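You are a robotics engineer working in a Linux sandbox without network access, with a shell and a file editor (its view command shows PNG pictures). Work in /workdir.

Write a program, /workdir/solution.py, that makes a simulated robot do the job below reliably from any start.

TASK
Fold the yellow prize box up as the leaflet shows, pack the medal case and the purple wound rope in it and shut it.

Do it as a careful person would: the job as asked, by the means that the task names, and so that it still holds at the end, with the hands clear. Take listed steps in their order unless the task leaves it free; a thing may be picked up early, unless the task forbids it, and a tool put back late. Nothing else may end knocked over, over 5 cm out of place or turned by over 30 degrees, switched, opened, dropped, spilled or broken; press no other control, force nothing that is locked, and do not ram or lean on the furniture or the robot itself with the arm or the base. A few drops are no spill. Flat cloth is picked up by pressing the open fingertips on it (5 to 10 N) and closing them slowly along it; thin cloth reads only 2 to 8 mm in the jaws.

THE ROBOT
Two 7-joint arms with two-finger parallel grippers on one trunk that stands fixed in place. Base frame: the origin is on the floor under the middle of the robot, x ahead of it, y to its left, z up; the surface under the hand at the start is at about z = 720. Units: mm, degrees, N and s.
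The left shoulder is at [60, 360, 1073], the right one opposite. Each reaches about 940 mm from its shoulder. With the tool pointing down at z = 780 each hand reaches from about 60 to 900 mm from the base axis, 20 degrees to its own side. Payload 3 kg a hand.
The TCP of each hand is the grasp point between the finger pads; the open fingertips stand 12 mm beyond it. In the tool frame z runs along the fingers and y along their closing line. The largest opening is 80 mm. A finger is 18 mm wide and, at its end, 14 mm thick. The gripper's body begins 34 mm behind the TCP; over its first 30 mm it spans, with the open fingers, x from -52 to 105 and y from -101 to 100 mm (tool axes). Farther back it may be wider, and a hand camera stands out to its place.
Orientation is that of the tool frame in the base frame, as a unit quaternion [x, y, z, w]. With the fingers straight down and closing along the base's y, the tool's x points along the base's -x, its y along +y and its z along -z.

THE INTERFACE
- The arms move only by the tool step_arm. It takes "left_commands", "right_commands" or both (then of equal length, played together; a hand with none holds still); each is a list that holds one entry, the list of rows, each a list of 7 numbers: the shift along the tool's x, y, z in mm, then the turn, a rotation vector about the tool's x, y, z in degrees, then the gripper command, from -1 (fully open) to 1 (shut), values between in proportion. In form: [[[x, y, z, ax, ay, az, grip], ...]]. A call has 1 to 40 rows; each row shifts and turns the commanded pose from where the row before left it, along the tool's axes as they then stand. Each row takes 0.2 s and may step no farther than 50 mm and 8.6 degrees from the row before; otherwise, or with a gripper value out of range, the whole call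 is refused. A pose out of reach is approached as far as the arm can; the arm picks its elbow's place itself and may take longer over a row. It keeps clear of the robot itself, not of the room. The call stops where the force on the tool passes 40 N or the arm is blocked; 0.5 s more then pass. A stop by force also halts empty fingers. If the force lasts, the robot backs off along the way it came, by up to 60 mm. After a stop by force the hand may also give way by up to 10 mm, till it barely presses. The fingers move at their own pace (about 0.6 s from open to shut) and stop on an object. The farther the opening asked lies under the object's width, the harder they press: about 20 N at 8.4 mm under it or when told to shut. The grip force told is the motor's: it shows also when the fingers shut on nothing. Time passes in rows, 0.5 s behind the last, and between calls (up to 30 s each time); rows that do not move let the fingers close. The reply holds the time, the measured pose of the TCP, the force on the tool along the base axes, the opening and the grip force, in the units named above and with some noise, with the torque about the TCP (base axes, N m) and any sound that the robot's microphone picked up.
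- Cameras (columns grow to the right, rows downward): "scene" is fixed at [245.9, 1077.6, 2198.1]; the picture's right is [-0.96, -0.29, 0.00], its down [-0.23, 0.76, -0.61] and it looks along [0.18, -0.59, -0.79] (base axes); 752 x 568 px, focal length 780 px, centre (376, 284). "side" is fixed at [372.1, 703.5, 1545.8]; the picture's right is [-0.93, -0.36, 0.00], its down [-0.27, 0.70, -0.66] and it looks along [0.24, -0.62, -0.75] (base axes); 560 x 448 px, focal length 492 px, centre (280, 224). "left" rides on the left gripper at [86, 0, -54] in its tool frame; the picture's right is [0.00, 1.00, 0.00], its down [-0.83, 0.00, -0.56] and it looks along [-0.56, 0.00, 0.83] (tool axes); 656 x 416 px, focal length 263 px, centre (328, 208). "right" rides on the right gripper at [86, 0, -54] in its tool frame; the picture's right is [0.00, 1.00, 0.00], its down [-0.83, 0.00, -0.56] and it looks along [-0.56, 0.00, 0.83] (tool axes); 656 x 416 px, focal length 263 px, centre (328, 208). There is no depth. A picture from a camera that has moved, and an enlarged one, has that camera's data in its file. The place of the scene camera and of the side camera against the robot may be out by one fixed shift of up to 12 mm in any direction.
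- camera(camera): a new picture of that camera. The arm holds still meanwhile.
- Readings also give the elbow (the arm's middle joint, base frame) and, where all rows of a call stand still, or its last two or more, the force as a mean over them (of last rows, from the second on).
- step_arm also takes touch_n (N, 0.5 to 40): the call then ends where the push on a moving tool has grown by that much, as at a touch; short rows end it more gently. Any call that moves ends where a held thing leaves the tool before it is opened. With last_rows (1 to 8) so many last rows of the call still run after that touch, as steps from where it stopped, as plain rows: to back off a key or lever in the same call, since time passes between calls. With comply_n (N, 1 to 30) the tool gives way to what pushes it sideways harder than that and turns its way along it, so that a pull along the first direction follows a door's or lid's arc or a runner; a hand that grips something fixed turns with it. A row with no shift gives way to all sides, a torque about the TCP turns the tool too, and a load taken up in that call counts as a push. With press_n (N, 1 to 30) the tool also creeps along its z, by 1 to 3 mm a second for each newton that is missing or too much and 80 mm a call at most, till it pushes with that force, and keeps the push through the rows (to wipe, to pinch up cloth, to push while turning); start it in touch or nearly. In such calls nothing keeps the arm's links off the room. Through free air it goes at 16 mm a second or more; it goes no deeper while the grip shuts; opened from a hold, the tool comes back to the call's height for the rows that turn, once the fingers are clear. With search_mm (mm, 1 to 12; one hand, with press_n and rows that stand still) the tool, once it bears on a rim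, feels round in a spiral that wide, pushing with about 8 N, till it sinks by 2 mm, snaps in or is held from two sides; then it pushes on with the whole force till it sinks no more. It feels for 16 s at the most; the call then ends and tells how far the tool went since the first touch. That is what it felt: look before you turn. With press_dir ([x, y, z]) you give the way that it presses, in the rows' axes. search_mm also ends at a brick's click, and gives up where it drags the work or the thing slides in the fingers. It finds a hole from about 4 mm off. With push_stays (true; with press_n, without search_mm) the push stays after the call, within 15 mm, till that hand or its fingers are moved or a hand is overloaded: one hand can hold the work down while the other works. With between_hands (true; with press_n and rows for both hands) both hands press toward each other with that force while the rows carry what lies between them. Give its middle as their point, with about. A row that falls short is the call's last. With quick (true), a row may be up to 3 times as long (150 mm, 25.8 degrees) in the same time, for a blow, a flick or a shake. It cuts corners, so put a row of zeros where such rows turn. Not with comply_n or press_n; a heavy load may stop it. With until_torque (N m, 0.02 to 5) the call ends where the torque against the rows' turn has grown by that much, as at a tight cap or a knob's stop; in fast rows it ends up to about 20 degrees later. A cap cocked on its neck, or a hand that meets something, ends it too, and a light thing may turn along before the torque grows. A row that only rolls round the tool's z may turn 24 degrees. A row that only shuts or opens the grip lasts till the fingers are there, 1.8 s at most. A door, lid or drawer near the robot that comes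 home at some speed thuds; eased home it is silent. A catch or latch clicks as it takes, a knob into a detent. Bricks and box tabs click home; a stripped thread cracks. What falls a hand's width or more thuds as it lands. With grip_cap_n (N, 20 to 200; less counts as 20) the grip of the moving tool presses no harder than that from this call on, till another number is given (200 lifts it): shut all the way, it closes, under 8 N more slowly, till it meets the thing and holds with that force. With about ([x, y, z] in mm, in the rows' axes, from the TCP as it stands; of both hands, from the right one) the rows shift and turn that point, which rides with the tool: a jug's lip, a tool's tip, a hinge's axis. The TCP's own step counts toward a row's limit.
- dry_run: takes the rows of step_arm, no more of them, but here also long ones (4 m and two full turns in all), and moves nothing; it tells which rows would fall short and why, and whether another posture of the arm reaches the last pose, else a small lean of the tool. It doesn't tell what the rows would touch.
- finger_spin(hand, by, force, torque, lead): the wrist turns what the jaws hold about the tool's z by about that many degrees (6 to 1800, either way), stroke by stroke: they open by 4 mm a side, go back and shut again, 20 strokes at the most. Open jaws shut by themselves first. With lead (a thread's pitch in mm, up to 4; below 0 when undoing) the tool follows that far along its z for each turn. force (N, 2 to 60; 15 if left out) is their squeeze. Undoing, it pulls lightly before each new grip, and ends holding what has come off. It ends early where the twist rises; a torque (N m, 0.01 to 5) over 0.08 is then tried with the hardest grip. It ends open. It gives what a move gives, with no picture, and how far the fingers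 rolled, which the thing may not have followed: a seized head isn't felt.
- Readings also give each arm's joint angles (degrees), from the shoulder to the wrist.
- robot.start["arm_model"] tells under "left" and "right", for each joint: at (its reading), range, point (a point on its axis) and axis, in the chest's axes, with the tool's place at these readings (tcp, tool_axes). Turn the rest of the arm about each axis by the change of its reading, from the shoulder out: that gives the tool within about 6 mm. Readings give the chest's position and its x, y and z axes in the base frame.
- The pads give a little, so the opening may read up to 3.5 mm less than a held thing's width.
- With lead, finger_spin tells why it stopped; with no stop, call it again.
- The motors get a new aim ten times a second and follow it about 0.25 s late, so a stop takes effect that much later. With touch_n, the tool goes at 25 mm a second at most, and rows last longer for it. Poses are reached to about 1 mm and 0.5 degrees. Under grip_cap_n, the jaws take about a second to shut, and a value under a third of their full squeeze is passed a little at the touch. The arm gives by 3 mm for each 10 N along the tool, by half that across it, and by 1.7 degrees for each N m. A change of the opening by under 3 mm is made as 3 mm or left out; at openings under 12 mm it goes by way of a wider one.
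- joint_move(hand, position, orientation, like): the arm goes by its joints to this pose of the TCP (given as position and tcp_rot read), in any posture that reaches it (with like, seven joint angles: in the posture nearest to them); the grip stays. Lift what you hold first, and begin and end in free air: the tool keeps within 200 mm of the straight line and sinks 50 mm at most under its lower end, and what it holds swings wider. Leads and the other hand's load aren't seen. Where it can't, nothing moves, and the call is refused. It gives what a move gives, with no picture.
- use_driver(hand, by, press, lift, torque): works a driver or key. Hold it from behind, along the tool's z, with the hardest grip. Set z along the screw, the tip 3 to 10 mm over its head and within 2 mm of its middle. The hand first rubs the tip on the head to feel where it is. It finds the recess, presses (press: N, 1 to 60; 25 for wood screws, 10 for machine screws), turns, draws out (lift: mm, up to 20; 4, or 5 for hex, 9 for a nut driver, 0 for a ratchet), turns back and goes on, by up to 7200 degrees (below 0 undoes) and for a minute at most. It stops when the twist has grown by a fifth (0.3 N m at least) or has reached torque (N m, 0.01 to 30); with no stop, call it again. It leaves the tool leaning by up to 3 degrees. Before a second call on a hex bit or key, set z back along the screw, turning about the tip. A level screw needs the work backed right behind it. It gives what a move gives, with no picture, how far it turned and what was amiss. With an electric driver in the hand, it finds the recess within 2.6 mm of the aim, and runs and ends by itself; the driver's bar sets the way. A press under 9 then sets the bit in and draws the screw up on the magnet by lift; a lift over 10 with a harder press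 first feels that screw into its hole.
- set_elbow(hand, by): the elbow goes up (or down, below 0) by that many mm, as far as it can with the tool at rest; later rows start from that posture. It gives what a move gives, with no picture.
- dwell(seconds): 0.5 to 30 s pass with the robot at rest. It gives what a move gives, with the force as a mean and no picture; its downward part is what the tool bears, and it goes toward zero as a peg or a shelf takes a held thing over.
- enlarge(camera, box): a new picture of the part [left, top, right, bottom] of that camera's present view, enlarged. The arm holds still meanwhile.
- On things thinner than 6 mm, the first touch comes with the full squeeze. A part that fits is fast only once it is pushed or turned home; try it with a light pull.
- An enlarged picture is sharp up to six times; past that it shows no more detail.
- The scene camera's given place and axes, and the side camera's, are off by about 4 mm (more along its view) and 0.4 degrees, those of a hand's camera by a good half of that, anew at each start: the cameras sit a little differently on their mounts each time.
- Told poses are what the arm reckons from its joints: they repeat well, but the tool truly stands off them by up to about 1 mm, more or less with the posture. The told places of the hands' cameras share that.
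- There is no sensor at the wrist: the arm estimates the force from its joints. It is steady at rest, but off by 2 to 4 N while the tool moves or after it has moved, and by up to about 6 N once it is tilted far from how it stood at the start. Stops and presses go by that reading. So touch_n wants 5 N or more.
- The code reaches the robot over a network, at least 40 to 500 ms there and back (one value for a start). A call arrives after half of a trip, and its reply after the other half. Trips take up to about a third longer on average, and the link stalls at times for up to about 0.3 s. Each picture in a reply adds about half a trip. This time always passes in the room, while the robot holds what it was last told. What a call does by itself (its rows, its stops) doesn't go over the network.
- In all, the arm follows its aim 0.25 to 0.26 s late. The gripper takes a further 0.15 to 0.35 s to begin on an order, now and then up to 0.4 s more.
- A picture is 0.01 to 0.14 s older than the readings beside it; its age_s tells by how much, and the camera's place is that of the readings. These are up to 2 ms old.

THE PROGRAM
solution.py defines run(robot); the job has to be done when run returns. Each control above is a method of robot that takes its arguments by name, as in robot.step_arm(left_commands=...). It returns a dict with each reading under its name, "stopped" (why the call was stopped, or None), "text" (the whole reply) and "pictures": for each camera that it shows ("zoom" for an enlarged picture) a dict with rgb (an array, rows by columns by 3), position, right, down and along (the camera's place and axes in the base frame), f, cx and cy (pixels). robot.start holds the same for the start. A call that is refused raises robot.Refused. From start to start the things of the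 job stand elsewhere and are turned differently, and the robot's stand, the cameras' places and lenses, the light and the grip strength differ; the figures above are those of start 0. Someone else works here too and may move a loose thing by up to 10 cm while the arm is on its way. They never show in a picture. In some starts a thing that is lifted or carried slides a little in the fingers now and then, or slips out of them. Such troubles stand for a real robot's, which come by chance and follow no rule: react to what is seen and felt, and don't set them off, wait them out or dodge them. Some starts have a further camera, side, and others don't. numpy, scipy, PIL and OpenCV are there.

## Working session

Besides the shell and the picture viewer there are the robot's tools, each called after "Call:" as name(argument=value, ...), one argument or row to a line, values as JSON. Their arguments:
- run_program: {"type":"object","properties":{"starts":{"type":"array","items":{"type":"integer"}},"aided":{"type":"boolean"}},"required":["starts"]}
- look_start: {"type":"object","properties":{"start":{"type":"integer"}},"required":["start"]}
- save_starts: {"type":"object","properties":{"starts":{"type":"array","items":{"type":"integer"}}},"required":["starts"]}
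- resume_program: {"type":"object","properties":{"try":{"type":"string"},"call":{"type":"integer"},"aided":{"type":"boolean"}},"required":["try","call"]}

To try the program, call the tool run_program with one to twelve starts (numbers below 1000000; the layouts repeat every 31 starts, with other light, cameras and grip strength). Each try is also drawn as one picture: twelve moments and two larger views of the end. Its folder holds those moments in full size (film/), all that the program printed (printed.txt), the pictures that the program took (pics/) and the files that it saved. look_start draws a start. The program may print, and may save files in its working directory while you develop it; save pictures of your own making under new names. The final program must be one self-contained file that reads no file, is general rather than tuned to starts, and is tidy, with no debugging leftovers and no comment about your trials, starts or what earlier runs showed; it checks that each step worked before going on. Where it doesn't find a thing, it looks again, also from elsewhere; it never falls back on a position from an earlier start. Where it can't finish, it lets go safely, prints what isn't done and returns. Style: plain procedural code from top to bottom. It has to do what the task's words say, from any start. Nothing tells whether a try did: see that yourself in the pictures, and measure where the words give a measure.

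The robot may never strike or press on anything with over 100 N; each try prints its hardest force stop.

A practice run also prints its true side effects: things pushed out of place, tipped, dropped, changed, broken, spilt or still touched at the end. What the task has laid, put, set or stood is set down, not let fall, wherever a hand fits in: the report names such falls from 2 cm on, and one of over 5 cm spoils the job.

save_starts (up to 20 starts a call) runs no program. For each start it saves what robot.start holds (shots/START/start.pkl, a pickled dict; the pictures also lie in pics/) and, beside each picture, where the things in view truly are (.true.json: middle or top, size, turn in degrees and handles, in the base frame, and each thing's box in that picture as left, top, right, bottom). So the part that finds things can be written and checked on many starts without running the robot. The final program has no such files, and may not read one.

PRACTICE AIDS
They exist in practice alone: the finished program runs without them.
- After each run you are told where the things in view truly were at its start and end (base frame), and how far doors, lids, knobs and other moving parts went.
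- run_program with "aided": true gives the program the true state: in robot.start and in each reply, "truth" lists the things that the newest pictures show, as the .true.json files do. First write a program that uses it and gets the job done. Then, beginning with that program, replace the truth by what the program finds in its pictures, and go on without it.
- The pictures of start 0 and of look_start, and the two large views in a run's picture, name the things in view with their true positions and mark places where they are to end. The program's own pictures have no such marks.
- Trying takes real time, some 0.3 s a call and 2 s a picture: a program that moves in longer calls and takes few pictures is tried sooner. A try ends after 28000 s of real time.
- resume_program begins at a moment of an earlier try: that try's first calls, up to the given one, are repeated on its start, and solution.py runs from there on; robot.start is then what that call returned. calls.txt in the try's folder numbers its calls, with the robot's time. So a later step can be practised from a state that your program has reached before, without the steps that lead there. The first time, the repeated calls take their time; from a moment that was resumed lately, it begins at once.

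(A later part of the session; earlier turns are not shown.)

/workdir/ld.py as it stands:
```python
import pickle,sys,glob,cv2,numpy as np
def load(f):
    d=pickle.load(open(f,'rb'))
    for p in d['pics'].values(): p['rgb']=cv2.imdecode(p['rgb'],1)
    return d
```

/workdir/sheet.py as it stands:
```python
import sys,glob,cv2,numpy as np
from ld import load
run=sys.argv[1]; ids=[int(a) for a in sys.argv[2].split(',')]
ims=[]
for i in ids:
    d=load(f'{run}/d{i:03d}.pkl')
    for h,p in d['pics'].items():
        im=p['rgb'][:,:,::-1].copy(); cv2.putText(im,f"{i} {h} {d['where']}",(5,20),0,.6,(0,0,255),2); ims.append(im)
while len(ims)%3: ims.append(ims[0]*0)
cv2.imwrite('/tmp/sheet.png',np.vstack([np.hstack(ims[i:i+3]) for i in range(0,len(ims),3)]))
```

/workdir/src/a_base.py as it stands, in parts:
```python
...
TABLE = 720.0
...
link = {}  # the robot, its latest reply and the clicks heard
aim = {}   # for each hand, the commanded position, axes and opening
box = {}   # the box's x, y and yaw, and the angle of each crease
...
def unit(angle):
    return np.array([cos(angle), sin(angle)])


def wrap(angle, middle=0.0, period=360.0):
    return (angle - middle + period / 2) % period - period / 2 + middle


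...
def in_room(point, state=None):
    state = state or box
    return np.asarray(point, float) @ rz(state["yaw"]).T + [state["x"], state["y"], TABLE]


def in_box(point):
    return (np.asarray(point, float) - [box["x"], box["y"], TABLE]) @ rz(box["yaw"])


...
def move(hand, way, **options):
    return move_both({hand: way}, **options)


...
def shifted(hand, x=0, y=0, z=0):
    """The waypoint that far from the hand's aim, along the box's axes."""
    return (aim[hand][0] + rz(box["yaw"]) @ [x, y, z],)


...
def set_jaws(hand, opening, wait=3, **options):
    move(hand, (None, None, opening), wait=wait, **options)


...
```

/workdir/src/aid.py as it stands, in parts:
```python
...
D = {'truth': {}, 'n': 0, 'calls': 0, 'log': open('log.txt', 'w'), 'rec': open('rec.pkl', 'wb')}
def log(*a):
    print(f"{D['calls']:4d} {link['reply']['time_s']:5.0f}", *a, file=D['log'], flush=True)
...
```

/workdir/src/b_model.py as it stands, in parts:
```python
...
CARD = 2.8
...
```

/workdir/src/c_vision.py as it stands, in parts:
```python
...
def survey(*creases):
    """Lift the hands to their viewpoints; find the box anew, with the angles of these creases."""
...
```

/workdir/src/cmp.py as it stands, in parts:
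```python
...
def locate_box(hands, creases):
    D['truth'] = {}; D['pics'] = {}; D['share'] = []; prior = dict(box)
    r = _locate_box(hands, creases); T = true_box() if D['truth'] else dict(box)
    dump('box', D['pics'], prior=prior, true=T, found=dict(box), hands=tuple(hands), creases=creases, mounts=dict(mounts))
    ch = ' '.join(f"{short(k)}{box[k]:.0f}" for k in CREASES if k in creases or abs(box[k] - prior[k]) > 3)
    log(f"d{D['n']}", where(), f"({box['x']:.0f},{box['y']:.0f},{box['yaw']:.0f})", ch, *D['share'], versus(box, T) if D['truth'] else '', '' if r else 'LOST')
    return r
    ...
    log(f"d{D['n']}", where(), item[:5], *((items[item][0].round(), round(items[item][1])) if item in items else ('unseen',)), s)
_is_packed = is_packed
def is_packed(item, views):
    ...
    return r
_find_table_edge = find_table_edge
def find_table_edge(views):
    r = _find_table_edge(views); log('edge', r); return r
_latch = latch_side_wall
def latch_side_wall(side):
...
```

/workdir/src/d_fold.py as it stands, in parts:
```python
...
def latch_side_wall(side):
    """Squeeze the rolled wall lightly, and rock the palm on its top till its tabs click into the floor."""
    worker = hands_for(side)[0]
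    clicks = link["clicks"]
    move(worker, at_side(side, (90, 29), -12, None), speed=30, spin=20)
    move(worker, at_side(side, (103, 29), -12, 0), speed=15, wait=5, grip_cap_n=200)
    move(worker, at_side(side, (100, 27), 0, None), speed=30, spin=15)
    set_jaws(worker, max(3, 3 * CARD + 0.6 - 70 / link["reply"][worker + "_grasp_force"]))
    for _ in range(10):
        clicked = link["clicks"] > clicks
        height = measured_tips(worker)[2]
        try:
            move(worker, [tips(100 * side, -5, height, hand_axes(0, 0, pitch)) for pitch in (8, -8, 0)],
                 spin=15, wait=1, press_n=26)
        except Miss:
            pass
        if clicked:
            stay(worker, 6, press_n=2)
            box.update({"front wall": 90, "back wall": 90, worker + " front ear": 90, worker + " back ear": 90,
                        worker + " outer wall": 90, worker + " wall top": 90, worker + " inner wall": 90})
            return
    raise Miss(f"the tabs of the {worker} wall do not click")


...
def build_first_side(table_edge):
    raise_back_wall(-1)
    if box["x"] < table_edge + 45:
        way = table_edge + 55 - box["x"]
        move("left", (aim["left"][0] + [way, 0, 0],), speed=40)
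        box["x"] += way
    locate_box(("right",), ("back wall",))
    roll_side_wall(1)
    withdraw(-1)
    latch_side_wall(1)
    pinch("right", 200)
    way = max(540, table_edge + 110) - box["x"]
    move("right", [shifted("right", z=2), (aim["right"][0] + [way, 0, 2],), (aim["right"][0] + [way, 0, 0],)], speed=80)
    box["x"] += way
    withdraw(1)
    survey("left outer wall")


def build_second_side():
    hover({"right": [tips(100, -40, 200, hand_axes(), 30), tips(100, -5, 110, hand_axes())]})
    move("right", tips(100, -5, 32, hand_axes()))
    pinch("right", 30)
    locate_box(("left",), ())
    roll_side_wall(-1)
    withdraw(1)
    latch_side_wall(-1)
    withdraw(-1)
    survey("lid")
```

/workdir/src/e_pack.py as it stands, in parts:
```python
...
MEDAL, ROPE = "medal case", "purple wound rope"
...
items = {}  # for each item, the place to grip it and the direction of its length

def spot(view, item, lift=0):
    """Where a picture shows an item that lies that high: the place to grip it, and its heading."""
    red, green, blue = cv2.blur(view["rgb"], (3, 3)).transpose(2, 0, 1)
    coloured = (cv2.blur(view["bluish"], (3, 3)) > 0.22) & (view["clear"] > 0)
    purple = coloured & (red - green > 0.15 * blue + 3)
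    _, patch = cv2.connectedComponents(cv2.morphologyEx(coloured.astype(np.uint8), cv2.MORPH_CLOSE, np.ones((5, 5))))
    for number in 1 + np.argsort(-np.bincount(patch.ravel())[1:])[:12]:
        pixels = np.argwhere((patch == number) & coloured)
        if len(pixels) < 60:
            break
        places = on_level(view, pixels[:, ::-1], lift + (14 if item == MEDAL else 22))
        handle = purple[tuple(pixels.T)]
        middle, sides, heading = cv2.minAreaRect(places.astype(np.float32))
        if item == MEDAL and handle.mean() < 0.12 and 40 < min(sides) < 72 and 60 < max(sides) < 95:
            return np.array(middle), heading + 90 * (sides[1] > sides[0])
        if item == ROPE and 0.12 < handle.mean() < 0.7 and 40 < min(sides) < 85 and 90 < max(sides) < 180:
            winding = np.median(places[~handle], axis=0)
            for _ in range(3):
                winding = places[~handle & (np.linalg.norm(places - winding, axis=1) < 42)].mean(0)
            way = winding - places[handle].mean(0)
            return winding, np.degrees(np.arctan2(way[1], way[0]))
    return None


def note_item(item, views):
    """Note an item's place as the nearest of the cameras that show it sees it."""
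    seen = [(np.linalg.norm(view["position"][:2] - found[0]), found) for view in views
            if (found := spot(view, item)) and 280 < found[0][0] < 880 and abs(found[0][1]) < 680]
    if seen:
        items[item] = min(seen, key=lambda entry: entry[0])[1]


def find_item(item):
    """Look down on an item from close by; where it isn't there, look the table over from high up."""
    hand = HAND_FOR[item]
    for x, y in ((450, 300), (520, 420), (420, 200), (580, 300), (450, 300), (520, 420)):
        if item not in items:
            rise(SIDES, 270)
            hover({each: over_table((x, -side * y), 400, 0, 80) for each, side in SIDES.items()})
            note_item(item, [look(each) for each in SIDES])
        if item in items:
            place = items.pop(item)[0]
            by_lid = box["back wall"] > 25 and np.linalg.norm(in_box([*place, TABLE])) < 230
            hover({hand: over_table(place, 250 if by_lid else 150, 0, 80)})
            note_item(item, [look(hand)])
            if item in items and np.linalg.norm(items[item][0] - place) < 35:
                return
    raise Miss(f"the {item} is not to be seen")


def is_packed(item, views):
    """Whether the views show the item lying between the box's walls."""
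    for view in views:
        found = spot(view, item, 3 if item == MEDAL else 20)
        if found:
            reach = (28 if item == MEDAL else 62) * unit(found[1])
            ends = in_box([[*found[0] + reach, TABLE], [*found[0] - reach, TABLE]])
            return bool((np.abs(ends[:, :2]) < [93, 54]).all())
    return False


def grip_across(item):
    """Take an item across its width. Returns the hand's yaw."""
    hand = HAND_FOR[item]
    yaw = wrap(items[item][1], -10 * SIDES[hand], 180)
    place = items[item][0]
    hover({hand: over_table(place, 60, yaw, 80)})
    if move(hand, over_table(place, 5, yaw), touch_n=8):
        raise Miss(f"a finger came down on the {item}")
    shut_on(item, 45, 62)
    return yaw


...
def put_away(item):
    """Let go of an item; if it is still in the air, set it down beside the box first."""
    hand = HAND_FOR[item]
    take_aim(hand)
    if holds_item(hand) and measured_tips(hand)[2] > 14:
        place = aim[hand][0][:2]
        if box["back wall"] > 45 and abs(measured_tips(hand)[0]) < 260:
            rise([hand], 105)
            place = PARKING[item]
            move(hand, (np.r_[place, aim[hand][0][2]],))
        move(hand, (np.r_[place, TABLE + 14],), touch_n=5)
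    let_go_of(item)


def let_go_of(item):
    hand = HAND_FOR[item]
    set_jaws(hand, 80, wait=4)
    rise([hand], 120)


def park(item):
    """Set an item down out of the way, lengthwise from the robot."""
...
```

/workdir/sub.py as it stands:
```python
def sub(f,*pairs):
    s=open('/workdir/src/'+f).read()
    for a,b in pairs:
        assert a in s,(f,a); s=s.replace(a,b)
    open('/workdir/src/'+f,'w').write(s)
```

```bash
cd /workdir; ./lg $(ls -d runs/* | tail -2)
```

```text
== runs/106_start49
  15    17 mounts [ 2.7  1.   1.2 -0.1  0.2  0.1] [ 1.1  1.7  2.1  0.2  0.1 -0. ] 0.96 err(0.1,0.5,0.1) 
  15    17 d0 first_look/note_item medal [ 591. -293.] 78 err[-2.3 -1.7] -0.6 z728.0 tilt0
  15    17 d0 first_look/note_item purpl [645. 463.] 8 err[ 6.2 -1.8] 0.8 z736.0 tilt0
  15    17 edge 352.0
  17    21 d1 make_room/park/find_item/note_item medal [ 593. -296.] 79 err[-0.4  0.7] -0.3 z728.0 tilt0
  19    24 d2 make_room/park/find_item/note_item purpl [638. 466.] 7 err[-1.   1.5] -0.4 z736.0 tilt0
  24    29 d3 make_room (506,50,-82)  0.97 err(0.2,0.5,0.0)  
  33    46 d4 slide_blank (447,53,-82)  0.97 err(-0.1,0.4,0.1)  
  36    54    >> slide_blank stopped in row 4 (right hand):  at 40 N 
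  36    54    MISS slide_blank stopped in row 4 (right hand): the force l[-98.5  86.8   6. ] q[ -9  36  26 133  -2  16  -7] r[ 99.2 -29.5   6.4] q[ 20  34  13 143 -17  -8
  42    61 d5 slide_blank (445,52,-77)  0.98 err(-0.2,0.5,0.1)  
  45    70    >> slide_blank stopped in row 5 (right hand):  at 40 N 
  45    70    MISS slide_blank stopped in row 5 (right hand): the force l[-93.4  92.7   6.4] q[-10  36  27 134  -2  14  -6] r[ 97.1 -33.8   7.5] q[ 18  34  12 142 -30  -7
  51    79 d6 slide_blank (444,48,-72)  0.97 err(-0.1,0.3,0.2)  
  60   101 d7 slide_blank (455,18,-28)  0.97 err(-0.2,0.4,-0.0)  
  69   120 d8 slide_blank (460,10,-10)  0.97 err(-0.5,0.7,-0.0)  
  78   137 d9 slide_blank (471,10,-4)  0.98 err(-0.7,0.5,-0.0)  
  86   152    >> raise_front_wall/peel_flap stopped in row 3 (left hand):  at 40 N 
  86   152    MISS raise_front_wall/peel_flap stopped in row 3 (left hand): the force  l[-18.6   8.1   5.5] q[  8  38  27 135  -1   2 -64] r[  56.1 -134.5    1.8] q[ -4  
  93   160 d10 raise_front_wall (471,13,-3) fw1 0.97 err(-0.5,0.4,0.0)  
 113   198 d11 raise_front_wall (472,15,-3) fw18 0.97 err(-0.4,0.7,0.0)  
 126   231 d12 raise_front_wall (475,19,-1) fw86 lfe-18 rfe-18 0.97 err(-0.8,0.8,-0.0)  
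 138   255 d13 carry_blank (437,44,-90) fw87 0.97 err(-0.3,0.4,0.1)  
 153   283 d14 fold_back_ear (437,47,-91) rbe19 0.96 err(-0.0,0.4,-0.0)  
 166   316 d15 fold_back_ear (437,47,-90) rbe92 0.99 err(0.0,0.3,0.0)  
 181   344 d16 fold_back_ear (438,46,-90) lbe10 0.97 err(-0.2,0.4,-0.0)  
 196   373 d17 fold_back_ear (438,46,-90) lbe25 0.96 err(0.2,0.4,0.0)  
 209   405 d18 fold_back_ear (438,46,-90) lbe92 0.97 err(0.2,0.3,0.0)  
 222   434 d19 fold_front_ear (439,46,-90) fw85 rfe90 0.97 err(0.1,0.3,0.1)  
 235   463 d20 fold_front_ear (439,46,-91) fw85 lfe95 0.98 err(-0.3,0.5,0.1)  
 250   492 d21 crease_side_flap (439,47,-90) fw85 row26 0.96 err(0.1,0.6,-0.0)  
 265   521 d22 crease_side_flap (440,45,-91) fw85 low26 0.96 err(0.4,0.2,0.0)  
 271   537 d23 build_first_side (438,43,-90) bw86 0.96 err(0.1,-0.3,0.1)  
 280   557     build_first_side/latch_side_wall/latch_side_wall r [90.  -4.7 28.6] F[-0.9 -2.1  1.6] w35.9 g1.3
 281   559     build_first_side/latch_side_wall/latch_side_wall r [102.2  -4.3  30.6] F[-2.2 -1.1  3.6] w11.7 g31.6
 282   561     build_first_side/latch_side_wall/latch_side_wall r [99.4 -4.3 29.6] F[-2.2 -2.5 10.4] w9.0 g22.5
 283   562     build_first_side/latch_side_wall/latch_side_wall/set_jaws r [99.4 -4.3 29.7] F[-1.7 -1.5  2.4] w9.0 g22.7
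 284   566     build_first_side/latch_side_wall/latch_side_wall r [97.5 -2.7 25.4] F[ 1.1 -0.5 25. ] w9.2 g13.6
 285   569    >> build_first_side/latch_side_wall/latch_side_wall heard: click, click
 285   569     build_first_side/latch_side_wall/latch_side_wall r [98.  -4.9 24.3] F[-3.2 -0.7 27.4] w9.4 g12.9
 286   572     build_first_side/latch_side_wall/latch_side_wall r [99.7 -5.1 23.3] F[-2.6 -1.1 27.2] w9.4 g13.2
 287   574     build_first_side/latch_side_wall/latch_side_wall r [104.   -8.2  24.1] F[-1.6 -0.7  1.9] w9.4 g13.9
 297   594 d24 build_first_side (539,41,-90) l-6 lbe85 low22 0.44 0.41 0.85 err(0.2,1.0,-0.4) l!-0 
 301   605 d25 build_second_side (539,42,-91)  0.83 err(0.0,0.3,0.0) l!-0 
 310   626     build_second_side/latch_side_wall/latch_side_wall l [-90.   -5.6  28.4] F[-1.3  1.5 -0.9] w35.6 g0.8
 311   628     build_second_side/latch_side_wall/latch_side_wall l [-101.8   -5.1   30.5] F[ 1.1 -0.1  5.5] w11.7 g32.6
 312   630     build_second_side/latch_side_wall/latch_side_wall l [-99.7  -4.8  29.9] F[ 1.2 -0.5  4.1] w9.0 g23.4
 313   632     build_second_side/latch_side_wall/latch_side_wall/set_jaws l [-99.9  -5.3  29.9] F[ 0.  -0.2 -1.6] w9.2 g13.3
 314   635    >> build_second_side/latch_side_wall/latch_side_wall heard: click, click
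 314   635     build_second_side/latch_side_wall/latch_side_wall l [-98.6  -2.4  23.3] F[-3.1 -2.5 25.8] w9.4 g14.3
 315   638     build_second_side/latch_side_wall/latch_side_wall l [-99.5  -5.   23.2] F[-0.6 -2.7 24.8] w9.4 g14.6
 316   640     build_second_side/latch_side_wall/latch_side_wall l [-101.5   -8.4   23.8] F[-0.1 -0.8  2.6] w9.4 g14.4
 324   652 d26 build_second_side (533,43,-90) l-2 0.98 err(-2.5,-0.1,-0.1)  
 326   656 d27 pack/find_item/note_item medal [ 593. -296.] 79 err[0.3 0.6] -0.2 z728.0 tilt0
 340   686 d28 pack (533,44,-90)  0.96 err(-2.7,0.2,-0.2)  
 340   686 packed medal False [ 0.6 -7.8 11. ] 89 0
 340   686 d28 pack/note_item medal unseen 
 343   690 d28 pack/find_item/note_item medal [530.  45.] 0 err[-4.5 -2.4] 1.1 z731.0 tilt0
 345   694 d29 pack/find_item/note_item medal [530.  43.] 179 err[-5.3 -0.4] -0.1 z731.0 tilt0
 347   698    MISS pack/grip_across a finger came down on the medal case l[-255.7  -84.4  400.3] q[-36 -38  37 138  22  75 -11] r[ 0.  -1.5 18.6] q[-100  -54  139  105   
 355   710 d30 pack (533,44,-90)  0.96 err(-3.0,0.1,-0.1)  
 355   710 packed medal True [-0.4 -7.6 11. ] -90 0
 357   713 d31 pack/find_item/note_item purpl [638. 466.] 7 err[-0.3  1.7] -0.3 z736.0 tilt0
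 372   745 d32 pack (533,44,-90)  0.96 err(-2.9,0.5,-0.1)  
 372   745 packed purpl True [-4.  -0.7 36. ] -1 0
 378   754 mounts [ 1.7 -1.2  0.3 -0.1  0.2  0. ] [ 0.8  1.3  0.6  0.4  0.1 -0.1] 0.89 err(-2.9,0.6,-0.1) 
 391   781 d33 fold_wing (532,43,-91) bw89 l3 rlwg96 0.89 err(-2.9,0.4,0.1)  
 404   809 d34 fold_wing (532,44,-90) bw88 l3 llwg95 0.89 err(-2.8,0.6,0.1)  
 419   839 d35 crease_tuck_flap (533,44,-90) bw86 l5 tf43 0.94 err(-2.9,0.6,-0.2)  
 436   878 d36 shut_lid (536,45,-90) bw91 l88 tf90 1.0 err(0.5,0.3,0.0)  
 445   895 d37 shut_lid (536,45,-90) bw91 l89 1.0 err(0.7,0.6,0.1)  
 445   895 END
== runs/106_start57
  15    19 mounts [-2.4  0.5 -2.  -0.  -0.   0.3] [-2.   0.3 -1.3 -0.2 -0.3  0. ] 0.97 err(0.0,0.2,0.0) 
  15    19 d0 first_look/note_item medal [ 550. -341.] 21 err[0.  0.4] 0.3 z728.0 tilt0
  15    19 d0 first_look/note_item purpl [739. 292.] 46 err[3.  2.7] -1.1 z736.0 tilt0
  15    19 edge 448.0
  17    24 d1 make_room/park/find_item/note_item purpl [737. 289.] 46 err[-0.1  1.6] -0.8 z736.0 tilt0
  26    42 d2 make_room/park/find_item/note_item purpl [610. 405.] 0 err[-0.6  0.3] -0.0 z736.0 tilt0
  31    48 d3 make_room (638,-66,-141)  0.98 err(-0.1,-0.1,0.0)  
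  40    69 d4 make_room/slide_blank (559,79,-140)  0.96 err(-0.1,-0.5,0.1)  
  49    86 d5 make_room/slide_blank (541,98,-140)  0.98 err(0.0,-0.0,0.0)  
  51    90 d6 make_room/park/find_item/note_item medal [ 550. -343.] 21 err[-0.5 -1.4] 0.2 z728.0 tilt0
  53    95    MISS make_room/park/grip_across a finger came down on the medal case l[-101.   -98.5  320.1] q[-30  -7  43 127   6  58 -71] r[273.8 345.7  16.6] q[-18  31  
  57    99 d7 make_room/park/find_item/note_item medal [ 572. -388.] 20 err[ 0.1 -0.8] -0.5 z728.0 tilt0
  59   101 d8 make_room/park/find_item/note_item medal [ 573. -388.] 20 err[ 0.3 -1.6] -0.3 z728.0 tilt0
  68   118 d9 make_room/park/find_item/note_item medal [ 600. -311.] 0 err[ 0.7 -0.9] 0.1 z728.0 tilt0
  73   123 d10 make_room (541,98,-140)  0.96 err(0.2,0.2,0.0)  
  82   146 d11 slide_blank (528,68,-95)  0.96 err(0.2,0.3,0.0)  
  91   169 d12 slide_blank (541,33,-47)  0.96 err(0.0,0.4,0.1)  
 100   190 d13 slide_blank (560,13,-11)  0.98 err(-0.4,0.5,-0.0)  
 109   207 d14 slide_blank (562,11,-4)  0.97 err(-0.6,0.5,0.0)  
 129   246 d15 raise_front_wall (563,12,-3) fw15 0.98 err(-0.5,0.5,-0.1)  
 133   262    >> raise_front_wall/fold_flap stopped in row 29 (left hand):  at 40 N 
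 133   262    MISS raise_front_wall/fold_flap stopped in row 29 (left hand): the force l[-19.   38.8   5.4] q[ -1  44  28 123  -9  11 -65] r[ 56.2 -24.   34.3] q[ -4  50 
 140   270 d16 raise_front_wall (567,29,-1) fw69 lfe-1 rfe-1 0.99 err(-0.4,0.8,-0.0)  
 153   303 d17 raise_front_wall (569,30,0) fw88 lfe-25 rfe-21 0.97 err(-0.8,0.7,-0.1)  
 165   327 d18 carry_blank (516,46,-90) fw88 0.97 err(0.4,0.3,-0.1)  
 180   354 d19 fold_back_ear (517,47,-90) rbe18 0.97 err(0.2,0.4,0.1)  
 193   388 d20 fold_back_ear (517,47,-90) rbe92 0.98 err(0.1,0.3,0.0)  
 208   416 d21 fold_back_ear (518,46,-90) lbe14 0.98 err(0.4,0.7,-0.0)  
 221   450 d22 fold_back_ear (518,45,-90) lbe93 0.97 err(0.3,0.5,0.0)  
 234   481 d23 fold_front_ear (519,47,-88) fw86 rfe94 0.97 err(0.5,0.4,0.0)  
 247   512 d24 fold_front_ear (520,46,-90) fw86 lfe87 0.97 err(0.1,0.1,0.1) lfe!92 
 262   543 d25 crease_side_flap (521,47,-88) fw86 row26 0.97 err(0.3,0.1,0.1)  
 277   575 d26 crease_side_flap (522,46,-90) fw86 low26 0.99 err(0.3,0.3,0.1)  
 289   594 d27 carry_blank (452,46,-90) fw89 0.98 err(-0.0,0.1,0.1)  
 296   613 d28 build_first_side (499,45,-89) bw83 0.95 err(-1.0,0.1,0.4)  
 305   634     build_first_side/latch_side_wall/latch_side_wall r [89.3 -3.9 29.8] F[-0.5  1.3  1.3] w36.0 g1.2
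 306   637     build_first_side/latch_side_wall/latch_side_wall r [100.7  -3.6  31.4] F[-2.6  1.7  2.7] w11.5 g39.8
 307   638     build_first_side/latch_side_wall/latch_side_wall r [99.3 -3.7 30.3] F[ 0.7 -1.1  7.6] w8.8 g28.6
 308   641     build_first_side/latch_side_wall/latch_side_wall/set_jaws r [99.3 -4.1 30.5] F[-0.5  0.5  0.6] w8.8 g28.1
 309   644     build_first_side/latch_side_wall/latch_side_wall r [98.1 -1.3 25.5] F[ 2.7  0.1 25.9] w9.2 g17.3
 310   648    >> build_first_side/latch_side_wall/latch_side_wall heard: click, click
 310   648     build_first_side/latch_side_wall/latch_side_wall r [98.3 -4.4 24.4] F[-1.6  2.4 26.1] w9.2 g17.6
 311   651     build_first_side/latch_side_wall/latch_side_wall r [99.7 -5.4 23.4] F[-1.1 -0.7 25.1] w9.2 g17.8
 312   653     build_first_side/latch_side_wall/latch_side_wall r [102.6  -8.5  24. ] F[-1.1  4.4  2.1] w9.2 g17.7
 322   672 d29 build_first_side (554,43,-89) l-7 lfe100 lbe87 low22 rlwg-4 0.41 0.41 0.9 err(-0.4,0.8,-0.6) l!0 lfe!92 
 326   685 d30 build_second_side (553,42,-89)  0.93 err(-1.7,0.5,-0.6) l!0 lfe!92 
 335   706     build_second_side/latch_side_wall/latch_side_wall l [-89.4  -4.2  29.4] F[-0.8  0.1 -2.1] w36.2 g1.6
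 336   708     build_second_side/latch_side_wall/latch_side_wall l [-101.7   -4.    30.4] F[0.9 1.6 0.7] w11.5 g41.1
 337   710     build_second_side/latch_side_wall/latch_side_wall l [-98.9  -3.5  29.8] F[ 1.8 -0.7  4.2] w9.0 g29.0
 338   712     build_second_side/latch_side_wall/latch_side_wall/set_jaws l [-99.   -3.7  29.9] F[ 0.8 -0.6 -2.8] w9.0 g16.6
 339   715    >> build_second_side/latch_side_wall/latch_side_wall heard: click, click
 339   715     build_second_side/latch_side_wall/latch_side_wall l [-97.4  -0.7  23. ] F[-0.4  0.  25.1] w9.2 g17.8
 340   719     build_second_side/latch_side_wall/latch_side_wall l [-98.7  -4.4  22.8] F[-0.3 -0.8 26.5] w9.5 g18.4
 341   721     build_second_side/latch_side_wall/latch_side_wall l [-100.1   -7.6   23.1] F[1.4 1.8 2. ] w9.5 g19.3
 349   734 d31 build_second_side (551,42,-89) l-2 0.95 err(-1.9,-0.1,0.1)  
 351   738 d32 pack/find_item/note_item medal [ 600. -311.] 180 err[ 0.8 -0.9] -0.3 z728.0 tilt0
 365   768 d33 pack (551,42,-89)  0.94 err(-2.0,0.1,-0.0)  
 365   768 packed medal True [-0.6 -6.  11. ] 90 0
 367   772 d34 pack/find_item/note_item purpl [610. 406.] 0 err[-0.9  0.6] -0.0 z736.0 tilt0
 382   806 d35 pack (551,42,-89)  0.93 err(-2.4,-0.0,0.0)  
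 382   806 packed purpl True [ 5.4 -0.7 36. ] 0 0
 388   815 mounts [-2.5 -0.6 -3.   0.1  0.   0.3] [-0.5  0.5 -2.7 -0.1 -0.2  0.1] 0.86 err(-2.4,0.0,-0.1) 
 401   846 d36 fold_wing (550,42,-89) bw88 l3 rlwg108 0.83 err(-2.7,-0.2,0.3) rlwg!96 
 414   874 d37 fold_wing (550,43,-89) bw88 l3 llwg95 0.83 err(-2.3,-0.0,-0.0) rlwg!96 
 429   907 d38 crease_tuck_flap (551,43,-89) bw86 l6 tf43 0.89 err(-2.5,-0.1,0.2) rlwg!96 
 446   947 d39 shut_lid (554,44,-89) bw92 l87 tf90 1.0 err(0.9,-0.1,-0.0) rlwg!96 
 455   966 d40 shut_lid (554,44,-89) bw91 l89 1.0 err(0.7,0.1,0.0) rlwg!96 
 455   966 END
```

View /workdir/runs/106_start57/film.png

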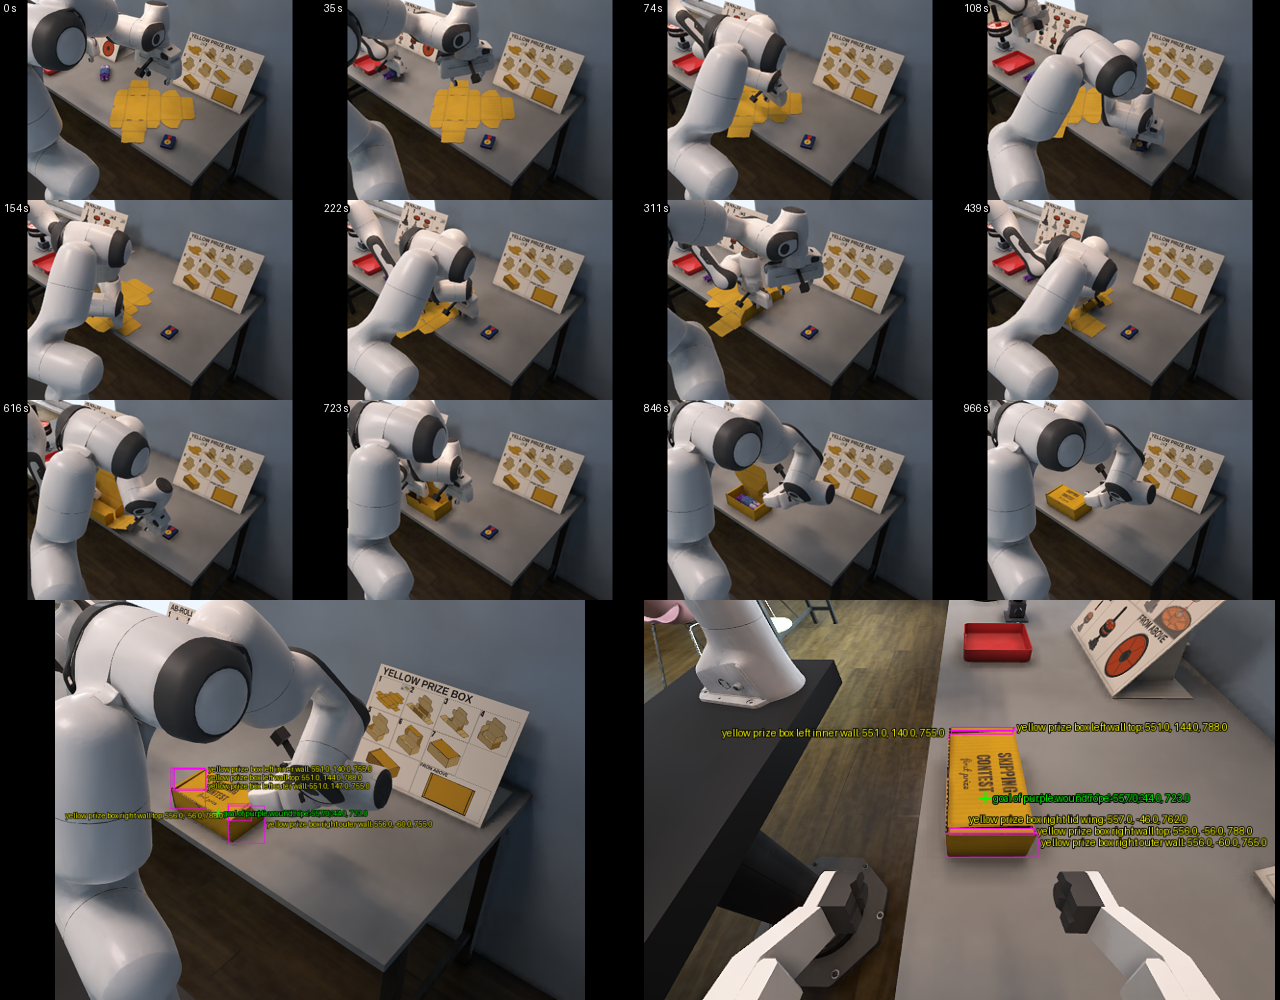

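```bash
cd /workdir; python3 sheet.py runs/106_start49 28,29,32
```

```text
(no output)
```

View /tmp/sheet.png

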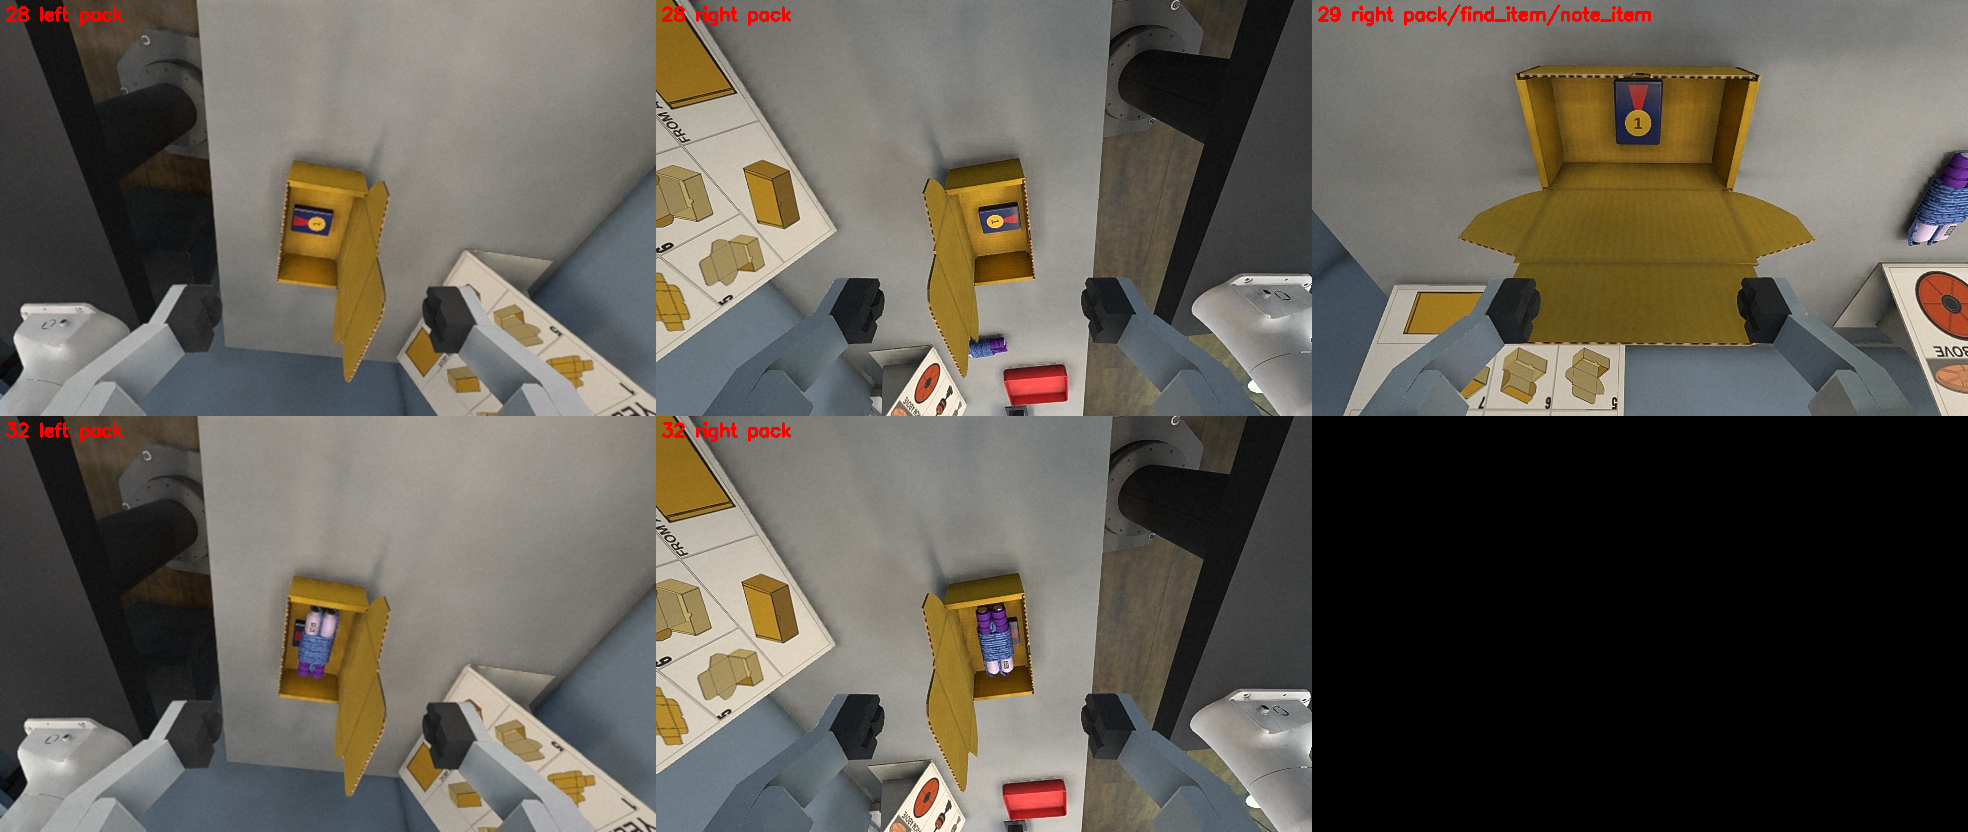

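```bash
cd /workdir; python3 - <<'EOF'
from sub import sub
s=open('src/e_pack.py').read()
a=s.index('def is_packed'); b=s.index('def grip_across')
s=s[:a]+'''def lies_in_box(item):
    place, heading = items[item]
    reach = (28 if item == MEDAL else 62) * unit(heading)
    ends = in_box([[*place + reach, TABLE], [*place - reach, TABLE]])
    return bool((np.abs(ends[:, :2]) < [95, 58]).all())


'''+s[b:]
s=s.replace('''def spot(view, item, lift=0):
    """Where a picture shows an item that lies that high: the place to grip it, and its heading."""''','''def spot(view, item):
    """Where a picture shows an item: the place to grip it, and its heading."""''')
s=s.replace('lift + (14 if item == MEDAL else 22)','14 if item == MEDAL else 22')
s=s.replace('''        find_item(item)
        try:
            if item == MEDAL:''','''        find_item(item)
        if lies_in_box(item):
            return
        try:
            if item == MEDAL:''')
s=s.replace('''            let_go_of(item)
            move(hand, shifted(hand, y=-30))
        except Miss:
            put_away(item)
        views = survey()
        if is_packed(item, views):
            return
        del items[item]
        note_item(item, views)
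''','''            let_go_of(item)
            move(hand, shifted(hand, y=-30))
            items[item] = (in_room((0, 0, 0))[:2], 0)
        except Miss:
            put_away(item)
            items[item] = (aim[hand][0][:2], 0)
        survey("back wall")
''')
open('src/e_pack.py','w').write(s)
sub('d_fold.py',
('set_jaws(worker, max(3, 3 * CARD + 0.6 - 70 / link["reply"][worker + "_grasp_force"]))','set_jaws(worker, 6.5)'),
('survey("left outer wall")','survey("back wall", "left outer wall")'),
('locate_box(("left",), ())','locate_box(("left",), ("back wall",))'),
('survey("lid")','survey("back wall")'))
s=open('src/cmp.py').read()
a=s.index('_is_packed ='); b=s.index('_find_table_edge =')
s=s[:a]+'''_lies_in_box = lies_in_box
def lies_in_box(item):
    r = _lies_in_box(item); t = D['truth'].get(item)
    if r: log('packed', item[:5], r, *((in_box(t['centre']), round(wrap(t['yaw'] + 90 - box['yaw'], 0, 180)), t['tilt']) if t else ()))
    return r
'''+s[b:]
s=s[:s.index('_latch = ')]
open('src/cmp.py','w').write(s)
EOF
grep -n "survey()\|views = survey\|return views" src/[a-g]_*.py; ./b src/aid.py src/cmp.py
```

```text
src/c_vision.py:263:    return views
src/c_vision.py:290:            return views
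src/d_fold.py:29:        survey()
src/e_pack.py:150:    survey()
src/e_pack.py:155:        survey()
```

Call:
run_program(
  starts=[37,52,61],
  aided=true,
)

```text
start 37: the program ran to its end; ended at 25 s after 16 calls; force stops 1, the hardest at 40 N; side effects: none; picture: runs/107_start37/film.png
truly, at the start (base frame, mm): yellow prize box middle [530.0, 9.0, 721.0], turned 64.0 degrees; medal case middle [493.0, -360.0, 728.0], turned 0.0 degrees; yellow prize box inside top [527.0, 11.0, 723.0], turned 64.0 degrees; purple wound rope middle [418.0, 333.0, 736.0], turned 134.0 degrees; yellow prize box left front ear middle [553.0, -142.0, 721.0], turned to -0.0 degrees (shut 90.0, open 0.0); yellow prize box left inner wall middle [437.0, -179.0, 721.0], turned to 0.0 degrees (shut 90.0, open 0.0); leaflet middle [846.0, -327.0, 853.0], turned -82.0 degrees; yellow prize box left wall top middle [453.0, -147.0, 721.0], turned to 0.0 degrees (shut 90.0, open 0.0); yellow prize box left outer wall middle [469.0, -114.0, 721.0], turned to -0.0 degrees (shut 90.0, open 0.0); yellow prize box right inner wall middle [624.0, 197.0, 721.0], turned to 0.0 degrees (shut 90.0, open 0.0); yellow prize box right wall top middle [608.0, 164.0, 721.0], turned to 0.0 degrees (shut 90.0, open 0.0); yellow prize box right back ear middle [507.0, 159.0, 721.0], turned to 0.0 degrees (shut 90.0, open 0.0); yellow prize box right outer wall middle [591.0, 131.0, 721.0], turned to -0.0 degrees (shut 90.0, open 0.0); yellow prize box right lid wing middle [424.0, 192.0, 721.0], turned to 0.0 degrees (shut 90.0, open 0.0); yellow prize box front wall middle [610.0, -31.0, 721.0], turned to 0.0 degrees (shut 90.0, open 0.0); yellow prize box left back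 ear middle [396.0, -64.0, 721.0], turned to 0.0 degrees (shut 90.0, open 0.0)
truly, at the end (base frame, mm): yellow prize box middle [530.0, 9.0, 721.0], turned 64.0 degrees; medal case middle [493.0, -360.0, 728.0], turned 0.0 degrees; yellow prize box inside top [527.0, 11.0, 723.0], turned 64.0 degrees; purple wound rope middle [418.0, 333.0, 736.0], turned 134.0 degrees; yellow prize box lid middle [372.0, 87.0, 721.0], turned to -0.0 degrees (shut 90.0, open 0.0); yellow prize box back wall middle [450.0, 48.0, 721.0], turned to -0.0 degrees (shut 90.0, open 0.0); yellow prize box tuck flap middle [297.0, 124.0, 721.0], turned to -0.0 degrees (shut 90.0, open 0.0); yellow prize box right lid wing middle [424.0, 192.0, 721.0], turned to 0.0 degrees (shut 90.0, open 0.0); yellow prize box left lid wing middle [320.0, -17.0, 721.0], turned to 0.0 degrees (shut 90.0, open 0.0); yellow prize box right back ear middle [507.0, 159.0, 721.0], turned to 0.0 degrees (shut 90.0, open 0.0); yellow prize box left back ear middle [396.0, -64.0, 721.0], turned to 0.0 degrees (shut 90.0, open 0.0); yellow prize box right outer wall middle [591.0, 131.0, 721.0], turned to -0.0 degrees (shut 90.0, open 0.0); yellow prize box left outer wall middle [469.0, -114.0, 721.0], turned to -0.0 degrees (shut 90.0, open 0.0); yellow prize box right wall top middle [608.0, 164.0, 721.0], turned to 0.0 degrees (shut 90.0, open 0.0); yellow prize box left wall top middle [453.0, -147.0, 721.0], turned to 0.0 degrees (shut 90.0, open 0.0); yellow prize box front wall middle [610.0, -31.0, 721.0], turned to 0.0 degrees (shut 90.0, open 0.0)
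truly, parts that move: yellow prize box left front ear turns from 90 (shut) to 0 (open) degrees: -0 at the start, -0 to -0 on the way, -0 at the end; yellow prize box left inner wall turns from 90 (shut) to 0 (open) degrees: 0 at the start, 0 to 0 on the way, 0 at the end; yellow prize box left wall top turns from 90 (shut) to 0 (open) degrees: 0 at the start, 0 to 0 on the way, 0 at the end; yellow prize box left outer wall turns from 90 (shut) to 0 (open) degrees: -0 at the start, -0 to -0 on the way, -0 at the end; yellow prize box right inner wall turns from 90 (shut) to 0 (open) degrees: 0 at the start, 0 to 0 on the way, 0 at the end; yellow prize box right wall top turns from 90 (shut) to 0 (open) degrees: 0 at the start, 0 to 0 on the way, 0 at the end; yellow prize box right back ear turns from 90 (shut) to 0 (open) degrees: 0 at the start, 0 to 0 on the way, 0 at the end; yellow prize box right outer wall turns from 90 (shut) to 0 (open) degrees: -0 at the start, -0 to -0 on the way, -0 at the end
FAILED stopped in row 9 (right hand): the force on the tool passed its limit at 40 N (the readings are from after the stop) (hand on the other arm); the commanded pose is now the measured one

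start 52: the program ran to its end; ended at 995 s after 461 calls; force stops 1, the hardest at 40 N; side effects: none; picture: runs/107_start52/film.png
truly, at the start (base frame, mm): yellow prize box middle [658.0, 50.0, 721.0], turned 139.0 degrees; medal case middle [520.0, -372.0, 728.0], turned -19.0 degrees; yellow prize box inside top [655.0, 47.0, 723.0], turned 139.0 degrees; purple wound rope middle [525.0, 302.0, 736.0], turned -102.0 degrees; yellow prize box tuck flap middle [488.0, -148.0, 721.0], turned to -0.0 degrees (shut 90.0, open 0.0); yellow prize box right front ear middle [621.0, 197.0, 721.0], turned to -0.0 degrees (shut 90.0, open 0.0); yellow prize box left lid wing middle [632.0, -160.0, 721.0], turned to 0.0 degrees (shut 90.0, open 0.0); yellow prize box right inner wall middle [499.0, 187.0, 721.0], turned to 0.0 degrees (shut 90.0, open 0.0); yellow prize box lid middle [543.0, -84.0, 721.0], turned to -0.0 degrees (shut 90.0, open 0.0); yellow prize box right wall top middle [526.0, 163.0, 721.0], turned to 0.0 degrees (shut 90.0, open 0.0); yellow prize box right outer wall middle [554.0, 139.0, 721.0], turned to -0.0 degrees (shut 90.0, open 0.0); yellow prize box right lid wing middle [455.0, -8.0, 721.0], turned to 0.0 degrees (shut 90.0, open 0.0); yellow prize box left back ear middle [695.0, -98.0, 721.0], turned to 0.0 degrees (shut 90.0, open 0.0); yellow prize box back wall middle [600.0, -18.0, 721.0], turned to -0.0 degrees (shut 90.0, open 0.0); yellow prize box right back ear middle [506.0, 65.0, 721.0], turned to 0.0 degrees (shut 90.0, open 0.0); yellow prize box front wall middle [716.0, 117.0, 721.0], turned to 0.0 degrees (shut 90.0, open 0.0)
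truly, at the end (base frame, mm): yellow prize box middle [540.0, 46.0, 721.0], turned -89.0 degrees; medal case middle [531.0, 47.0, 731.0], turned -89.0 degrees; yellow prize box inside top [544.0, 46.0, 723.0], turned -89.0 degrees; purple wound rope middle [540.0, 52.0, 756.0], turned 1.0 degrees; yellow prize box right wall top middle [542.0, -54.0, 788.0], turned to 92.8 degrees (shut 90.0, open 0.0); yellow prize box left wall top middle [538.0, 147.0, 788.0], turned to 92.2 degrees (shut 90.0, open 0.0); yellow prize box right front ear middle [511.0, -54.0, 754.0], turned to 89.5 degrees (shut 90.0, open 0.0); yellow prize box right outer wall middle [542.0, -57.0, 755.0], turned to 89.6 degrees (shut 90.0, open 0.0); yellow prize box left front ear middle [507.0, 146.0, 754.0], turned to 89.5 degrees (shut 90.0, open 0.0); yellow prize box left outer wall middle [538.0, 150.0, 755.0], turned to 89.6 degrees (shut 90.0, open 0.0); yellow prize box right lid wing middle [543.0, -42.0, 762.0], turned to 97.7 degrees (shut 90.0, open 0.0); yellow prize box right inner wall middle [542.0, -50.0, 755.0], turned to 86.6 degrees (shut 90.0, open 0.0); yellow prize box left lid wing middle [540.0, 135.0, 762.0], turned to 96.9 degrees (shut 90.0, open 0.0); yellow prize box left inner wall middle [538.0, 143.0, 755.0], turned to 87.2 degrees (shut 90.0, open 0.0); yellow prize box right back ear middle [572.0, -53.0, 753.0], turned to 89.5 degrees (shut 90.0, open 0.0); yellow prize box left back ear middle [568.0, 147.0, 753.0], turned to 89.5 degrees (shut 90.0, open 0.0)
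truly, parts that move: yellow prize box tuck flap turns from 90 (shut) to 0 (open) degrees: -0 at the start, -0.9 to 110.9 on the way, 88.2 at the end; yellow prize box right front ear turns from 90 (shut) to 0 (open) degrees: -0 at the start, -41.4 to 159.6 on the way, 89.5 at the end; yellow prize box left lid wing turns from 90 (shut) to 0 (open) degrees: 0 at the start, -1.4 to 169 on the way, 96.9 at the end; yellow prize box right inner wall turns from 90 (shut) to 0 (open) degrees: 0 at the start, -0.1 to 119.4 on the way, 86.6 at the end; yellow prize box lid turns from 90 (shut) to 0 (open) degrees: -0 at the start, -2.3 to 91.4 on the way, 91.4 at the end; yellow prize box right wall top turns from 90 (shut) to 0 (open) degrees: 0 at the start, 0 to 93.8 on the way, 92.8 at the end; yellow prize box right outer wall turns from 90 (shut) to 0 (open) degrees: -0 at the start, -0 to 90.4 on the way, 89.6 at the end; yellow prize box right lid wing turns from 90 (shut) to 0 (open) degrees: 0 at the start, 0 to 169.1 on the way, 97.7 at the end

start 61: the program ran to its end; ended at 995 s after 449 calls; force stops 2, the hardest at 40 N; side effects: none; picture: runs/107_start61/film.png
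truly, at the start (base frame, mm): yellow prize box middle [575.0, 152.0, 721.0], turned 167.0 degrees; medal case middle [690.0, -224.0, 728.0], turned 40.0 degrees; yellow prize box inside top [574.0, 148.0, 723.0], turned 167.0 degrees; purple wound rope middle [516.0, 417.0, 736.0], turned -4.0 degrees; yellow prize box right front ear middle [474.0, 265.0, 721.0], turned to -0.0 degrees (shut 90.0, open 0.0); yellow prize box tuck flap middle [516.0, -102.0, 721.0], turned to -0.0 degrees (shut 90.0, open 0.0); yellow prize box lid middle [535.0, -20.0, 721.0], turned to -0.0 degrees (shut 90.0, open 0.0); yellow prize box front wall middle [595.0, 238.0, 721.0], turned to 0.0 degrees (shut 90.0, open 0.0); yellow prize box right lid wing middle [422.0, 6.0, 721.0], turned to 0.0 degrees (shut 90.0, open 0.0); yellow prize box back wall middle [555.0, 65.0, 721.0], turned to -0.0 degrees (shut 90.0, open 0.0); yellow prize box right outer wall middle [442.0, 183.0, 721.0], turned to -0.0 degrees (shut 90.0, open 0.0); yellow prize box right back ear middle [434.0, 94.0, 721.0], turned to 0.0 degrees (shut 90.0, open 0.0); yellow prize box right wall top middle [406.0, 191.0, 721.0], turned to -0.0 degrees (shut 90.0, open 0.0); yellow prize box left lid wing middle [649.0, -47.0, 721.0], turned to 0.0 degrees (shut 90.0, open 0.0); yellow prize box right inner wall middle [371.0, 199.0, 721.0], turned to -0.0 degrees (shut 90.0, open 0.0); yellow prize box left back ear middle [677.0, 38.0, 721.0], turned to 0.0 degrees (shut 90.0, open 0.0)
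truly, at the end (base frame, mm): yellow prize box middle [538.0, 46.0, 721.0], turned -90.0 degrees; medal case middle [532.0, 46.0, 731.0], turned 90.0 degrees; yellow prize box inside top [542.0, 45.0, 723.0], turned -90.0 degrees; purple wound rope middle [536.0, 51.0, 756.0], turned -2.0 degrees; yellow prize box left wall top middle [539.0, 146.0, 788.0], turned to 92.7 degrees (shut 90.0, open 0.0); yellow prize box right wall top middle [538.0, -55.0, 788.0], turned to 91.0 degrees (shut 90.0, open 0.0); yellow prize box left front ear middle [508.0, 146.0, 754.0], turned to 89.5 degrees (shut 90.0, open 0.0); yellow prize box left outer wall middle [539.0, 149.0, 755.0], turned to 89.6 degrees (shut 90.0, open 0.0); yellow prize box right front ear middle [507.0, -54.0, 754.0], turned to 89.8 degrees (shut 90.0, open 0.0); yellow prize box right outer wall middle [538.0, -58.0, 755.0], turned to 89.6 degrees (shut 90.0, open 0.0); yellow prize box left lid wing middle [541.0, 135.0, 762.0], turned to 95.5 degrees (shut 90.0, open 0.0); yellow prize box right lid wing middle [539.0, -44.0, 762.0], turned to 94.6 degrees (shut 90.0, open 0.0); yellow prize box left inner wall middle [539.0, 142.0, 755.0], turned to 86.7 degrees (shut 90.0, open 0.0); yellow prize box right inner wall middle [538.0, -51.0, 755.0], turned to 88.4 degrees (shut 90.0, open 0.0); yellow prize box left back ear middle [569.0, 145.0, 753.0], turned to 89.5 degrees (shut 90.0, open 0.0); yellow prize box right back ear middle [568.0, -55.0, 753.0], turned to 89.5 degrees (shut 90.0, open 0.0)
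truly, parts that move: yellow prize box right front ear turns from 90 (shut) to 0 (open) degrees: -0 at the start, -38.8 to 160.3 on the way, 89.8 at the end; yellow prize box tuck flap turns from 90 (shut) to 0 (open) degrees: -0 at the start, -1.3 to 111 on the way, 88.1 at the end; yellow prize box lid turns from 90 (shut) to 0 (open) degrees: -0 at the start, -2.2 to 91.5 on the way, 91.5 at the end; yellow prize box front wall turns from 90 (shut) to 0 (open) degrees: 0 at the start, 0 to 149.6 on the way, 89.3 at the end; yellow prize box right lid wing turns from 90 (shut) to 0 (open) degrees: 0 at the start, 0 to 165.7 on the way, 94.6 at the end; yellow prize box back wall turns from 90 (shut) to 0 (open) degrees: -0 at the start, -0 to 91.1 on the way, 91 at the end; yellow prize box right outer wall turns from 90 (shut) to 0 (open) degrees: -0 at the start, -0 to 90.4 on the way, 89.6 at the end; yellow prize box right back ear turns from 90 (shut) to 0 (open) degrees: 0 at the start, 0 to 156.2 on the way, 89.5 at the end
```

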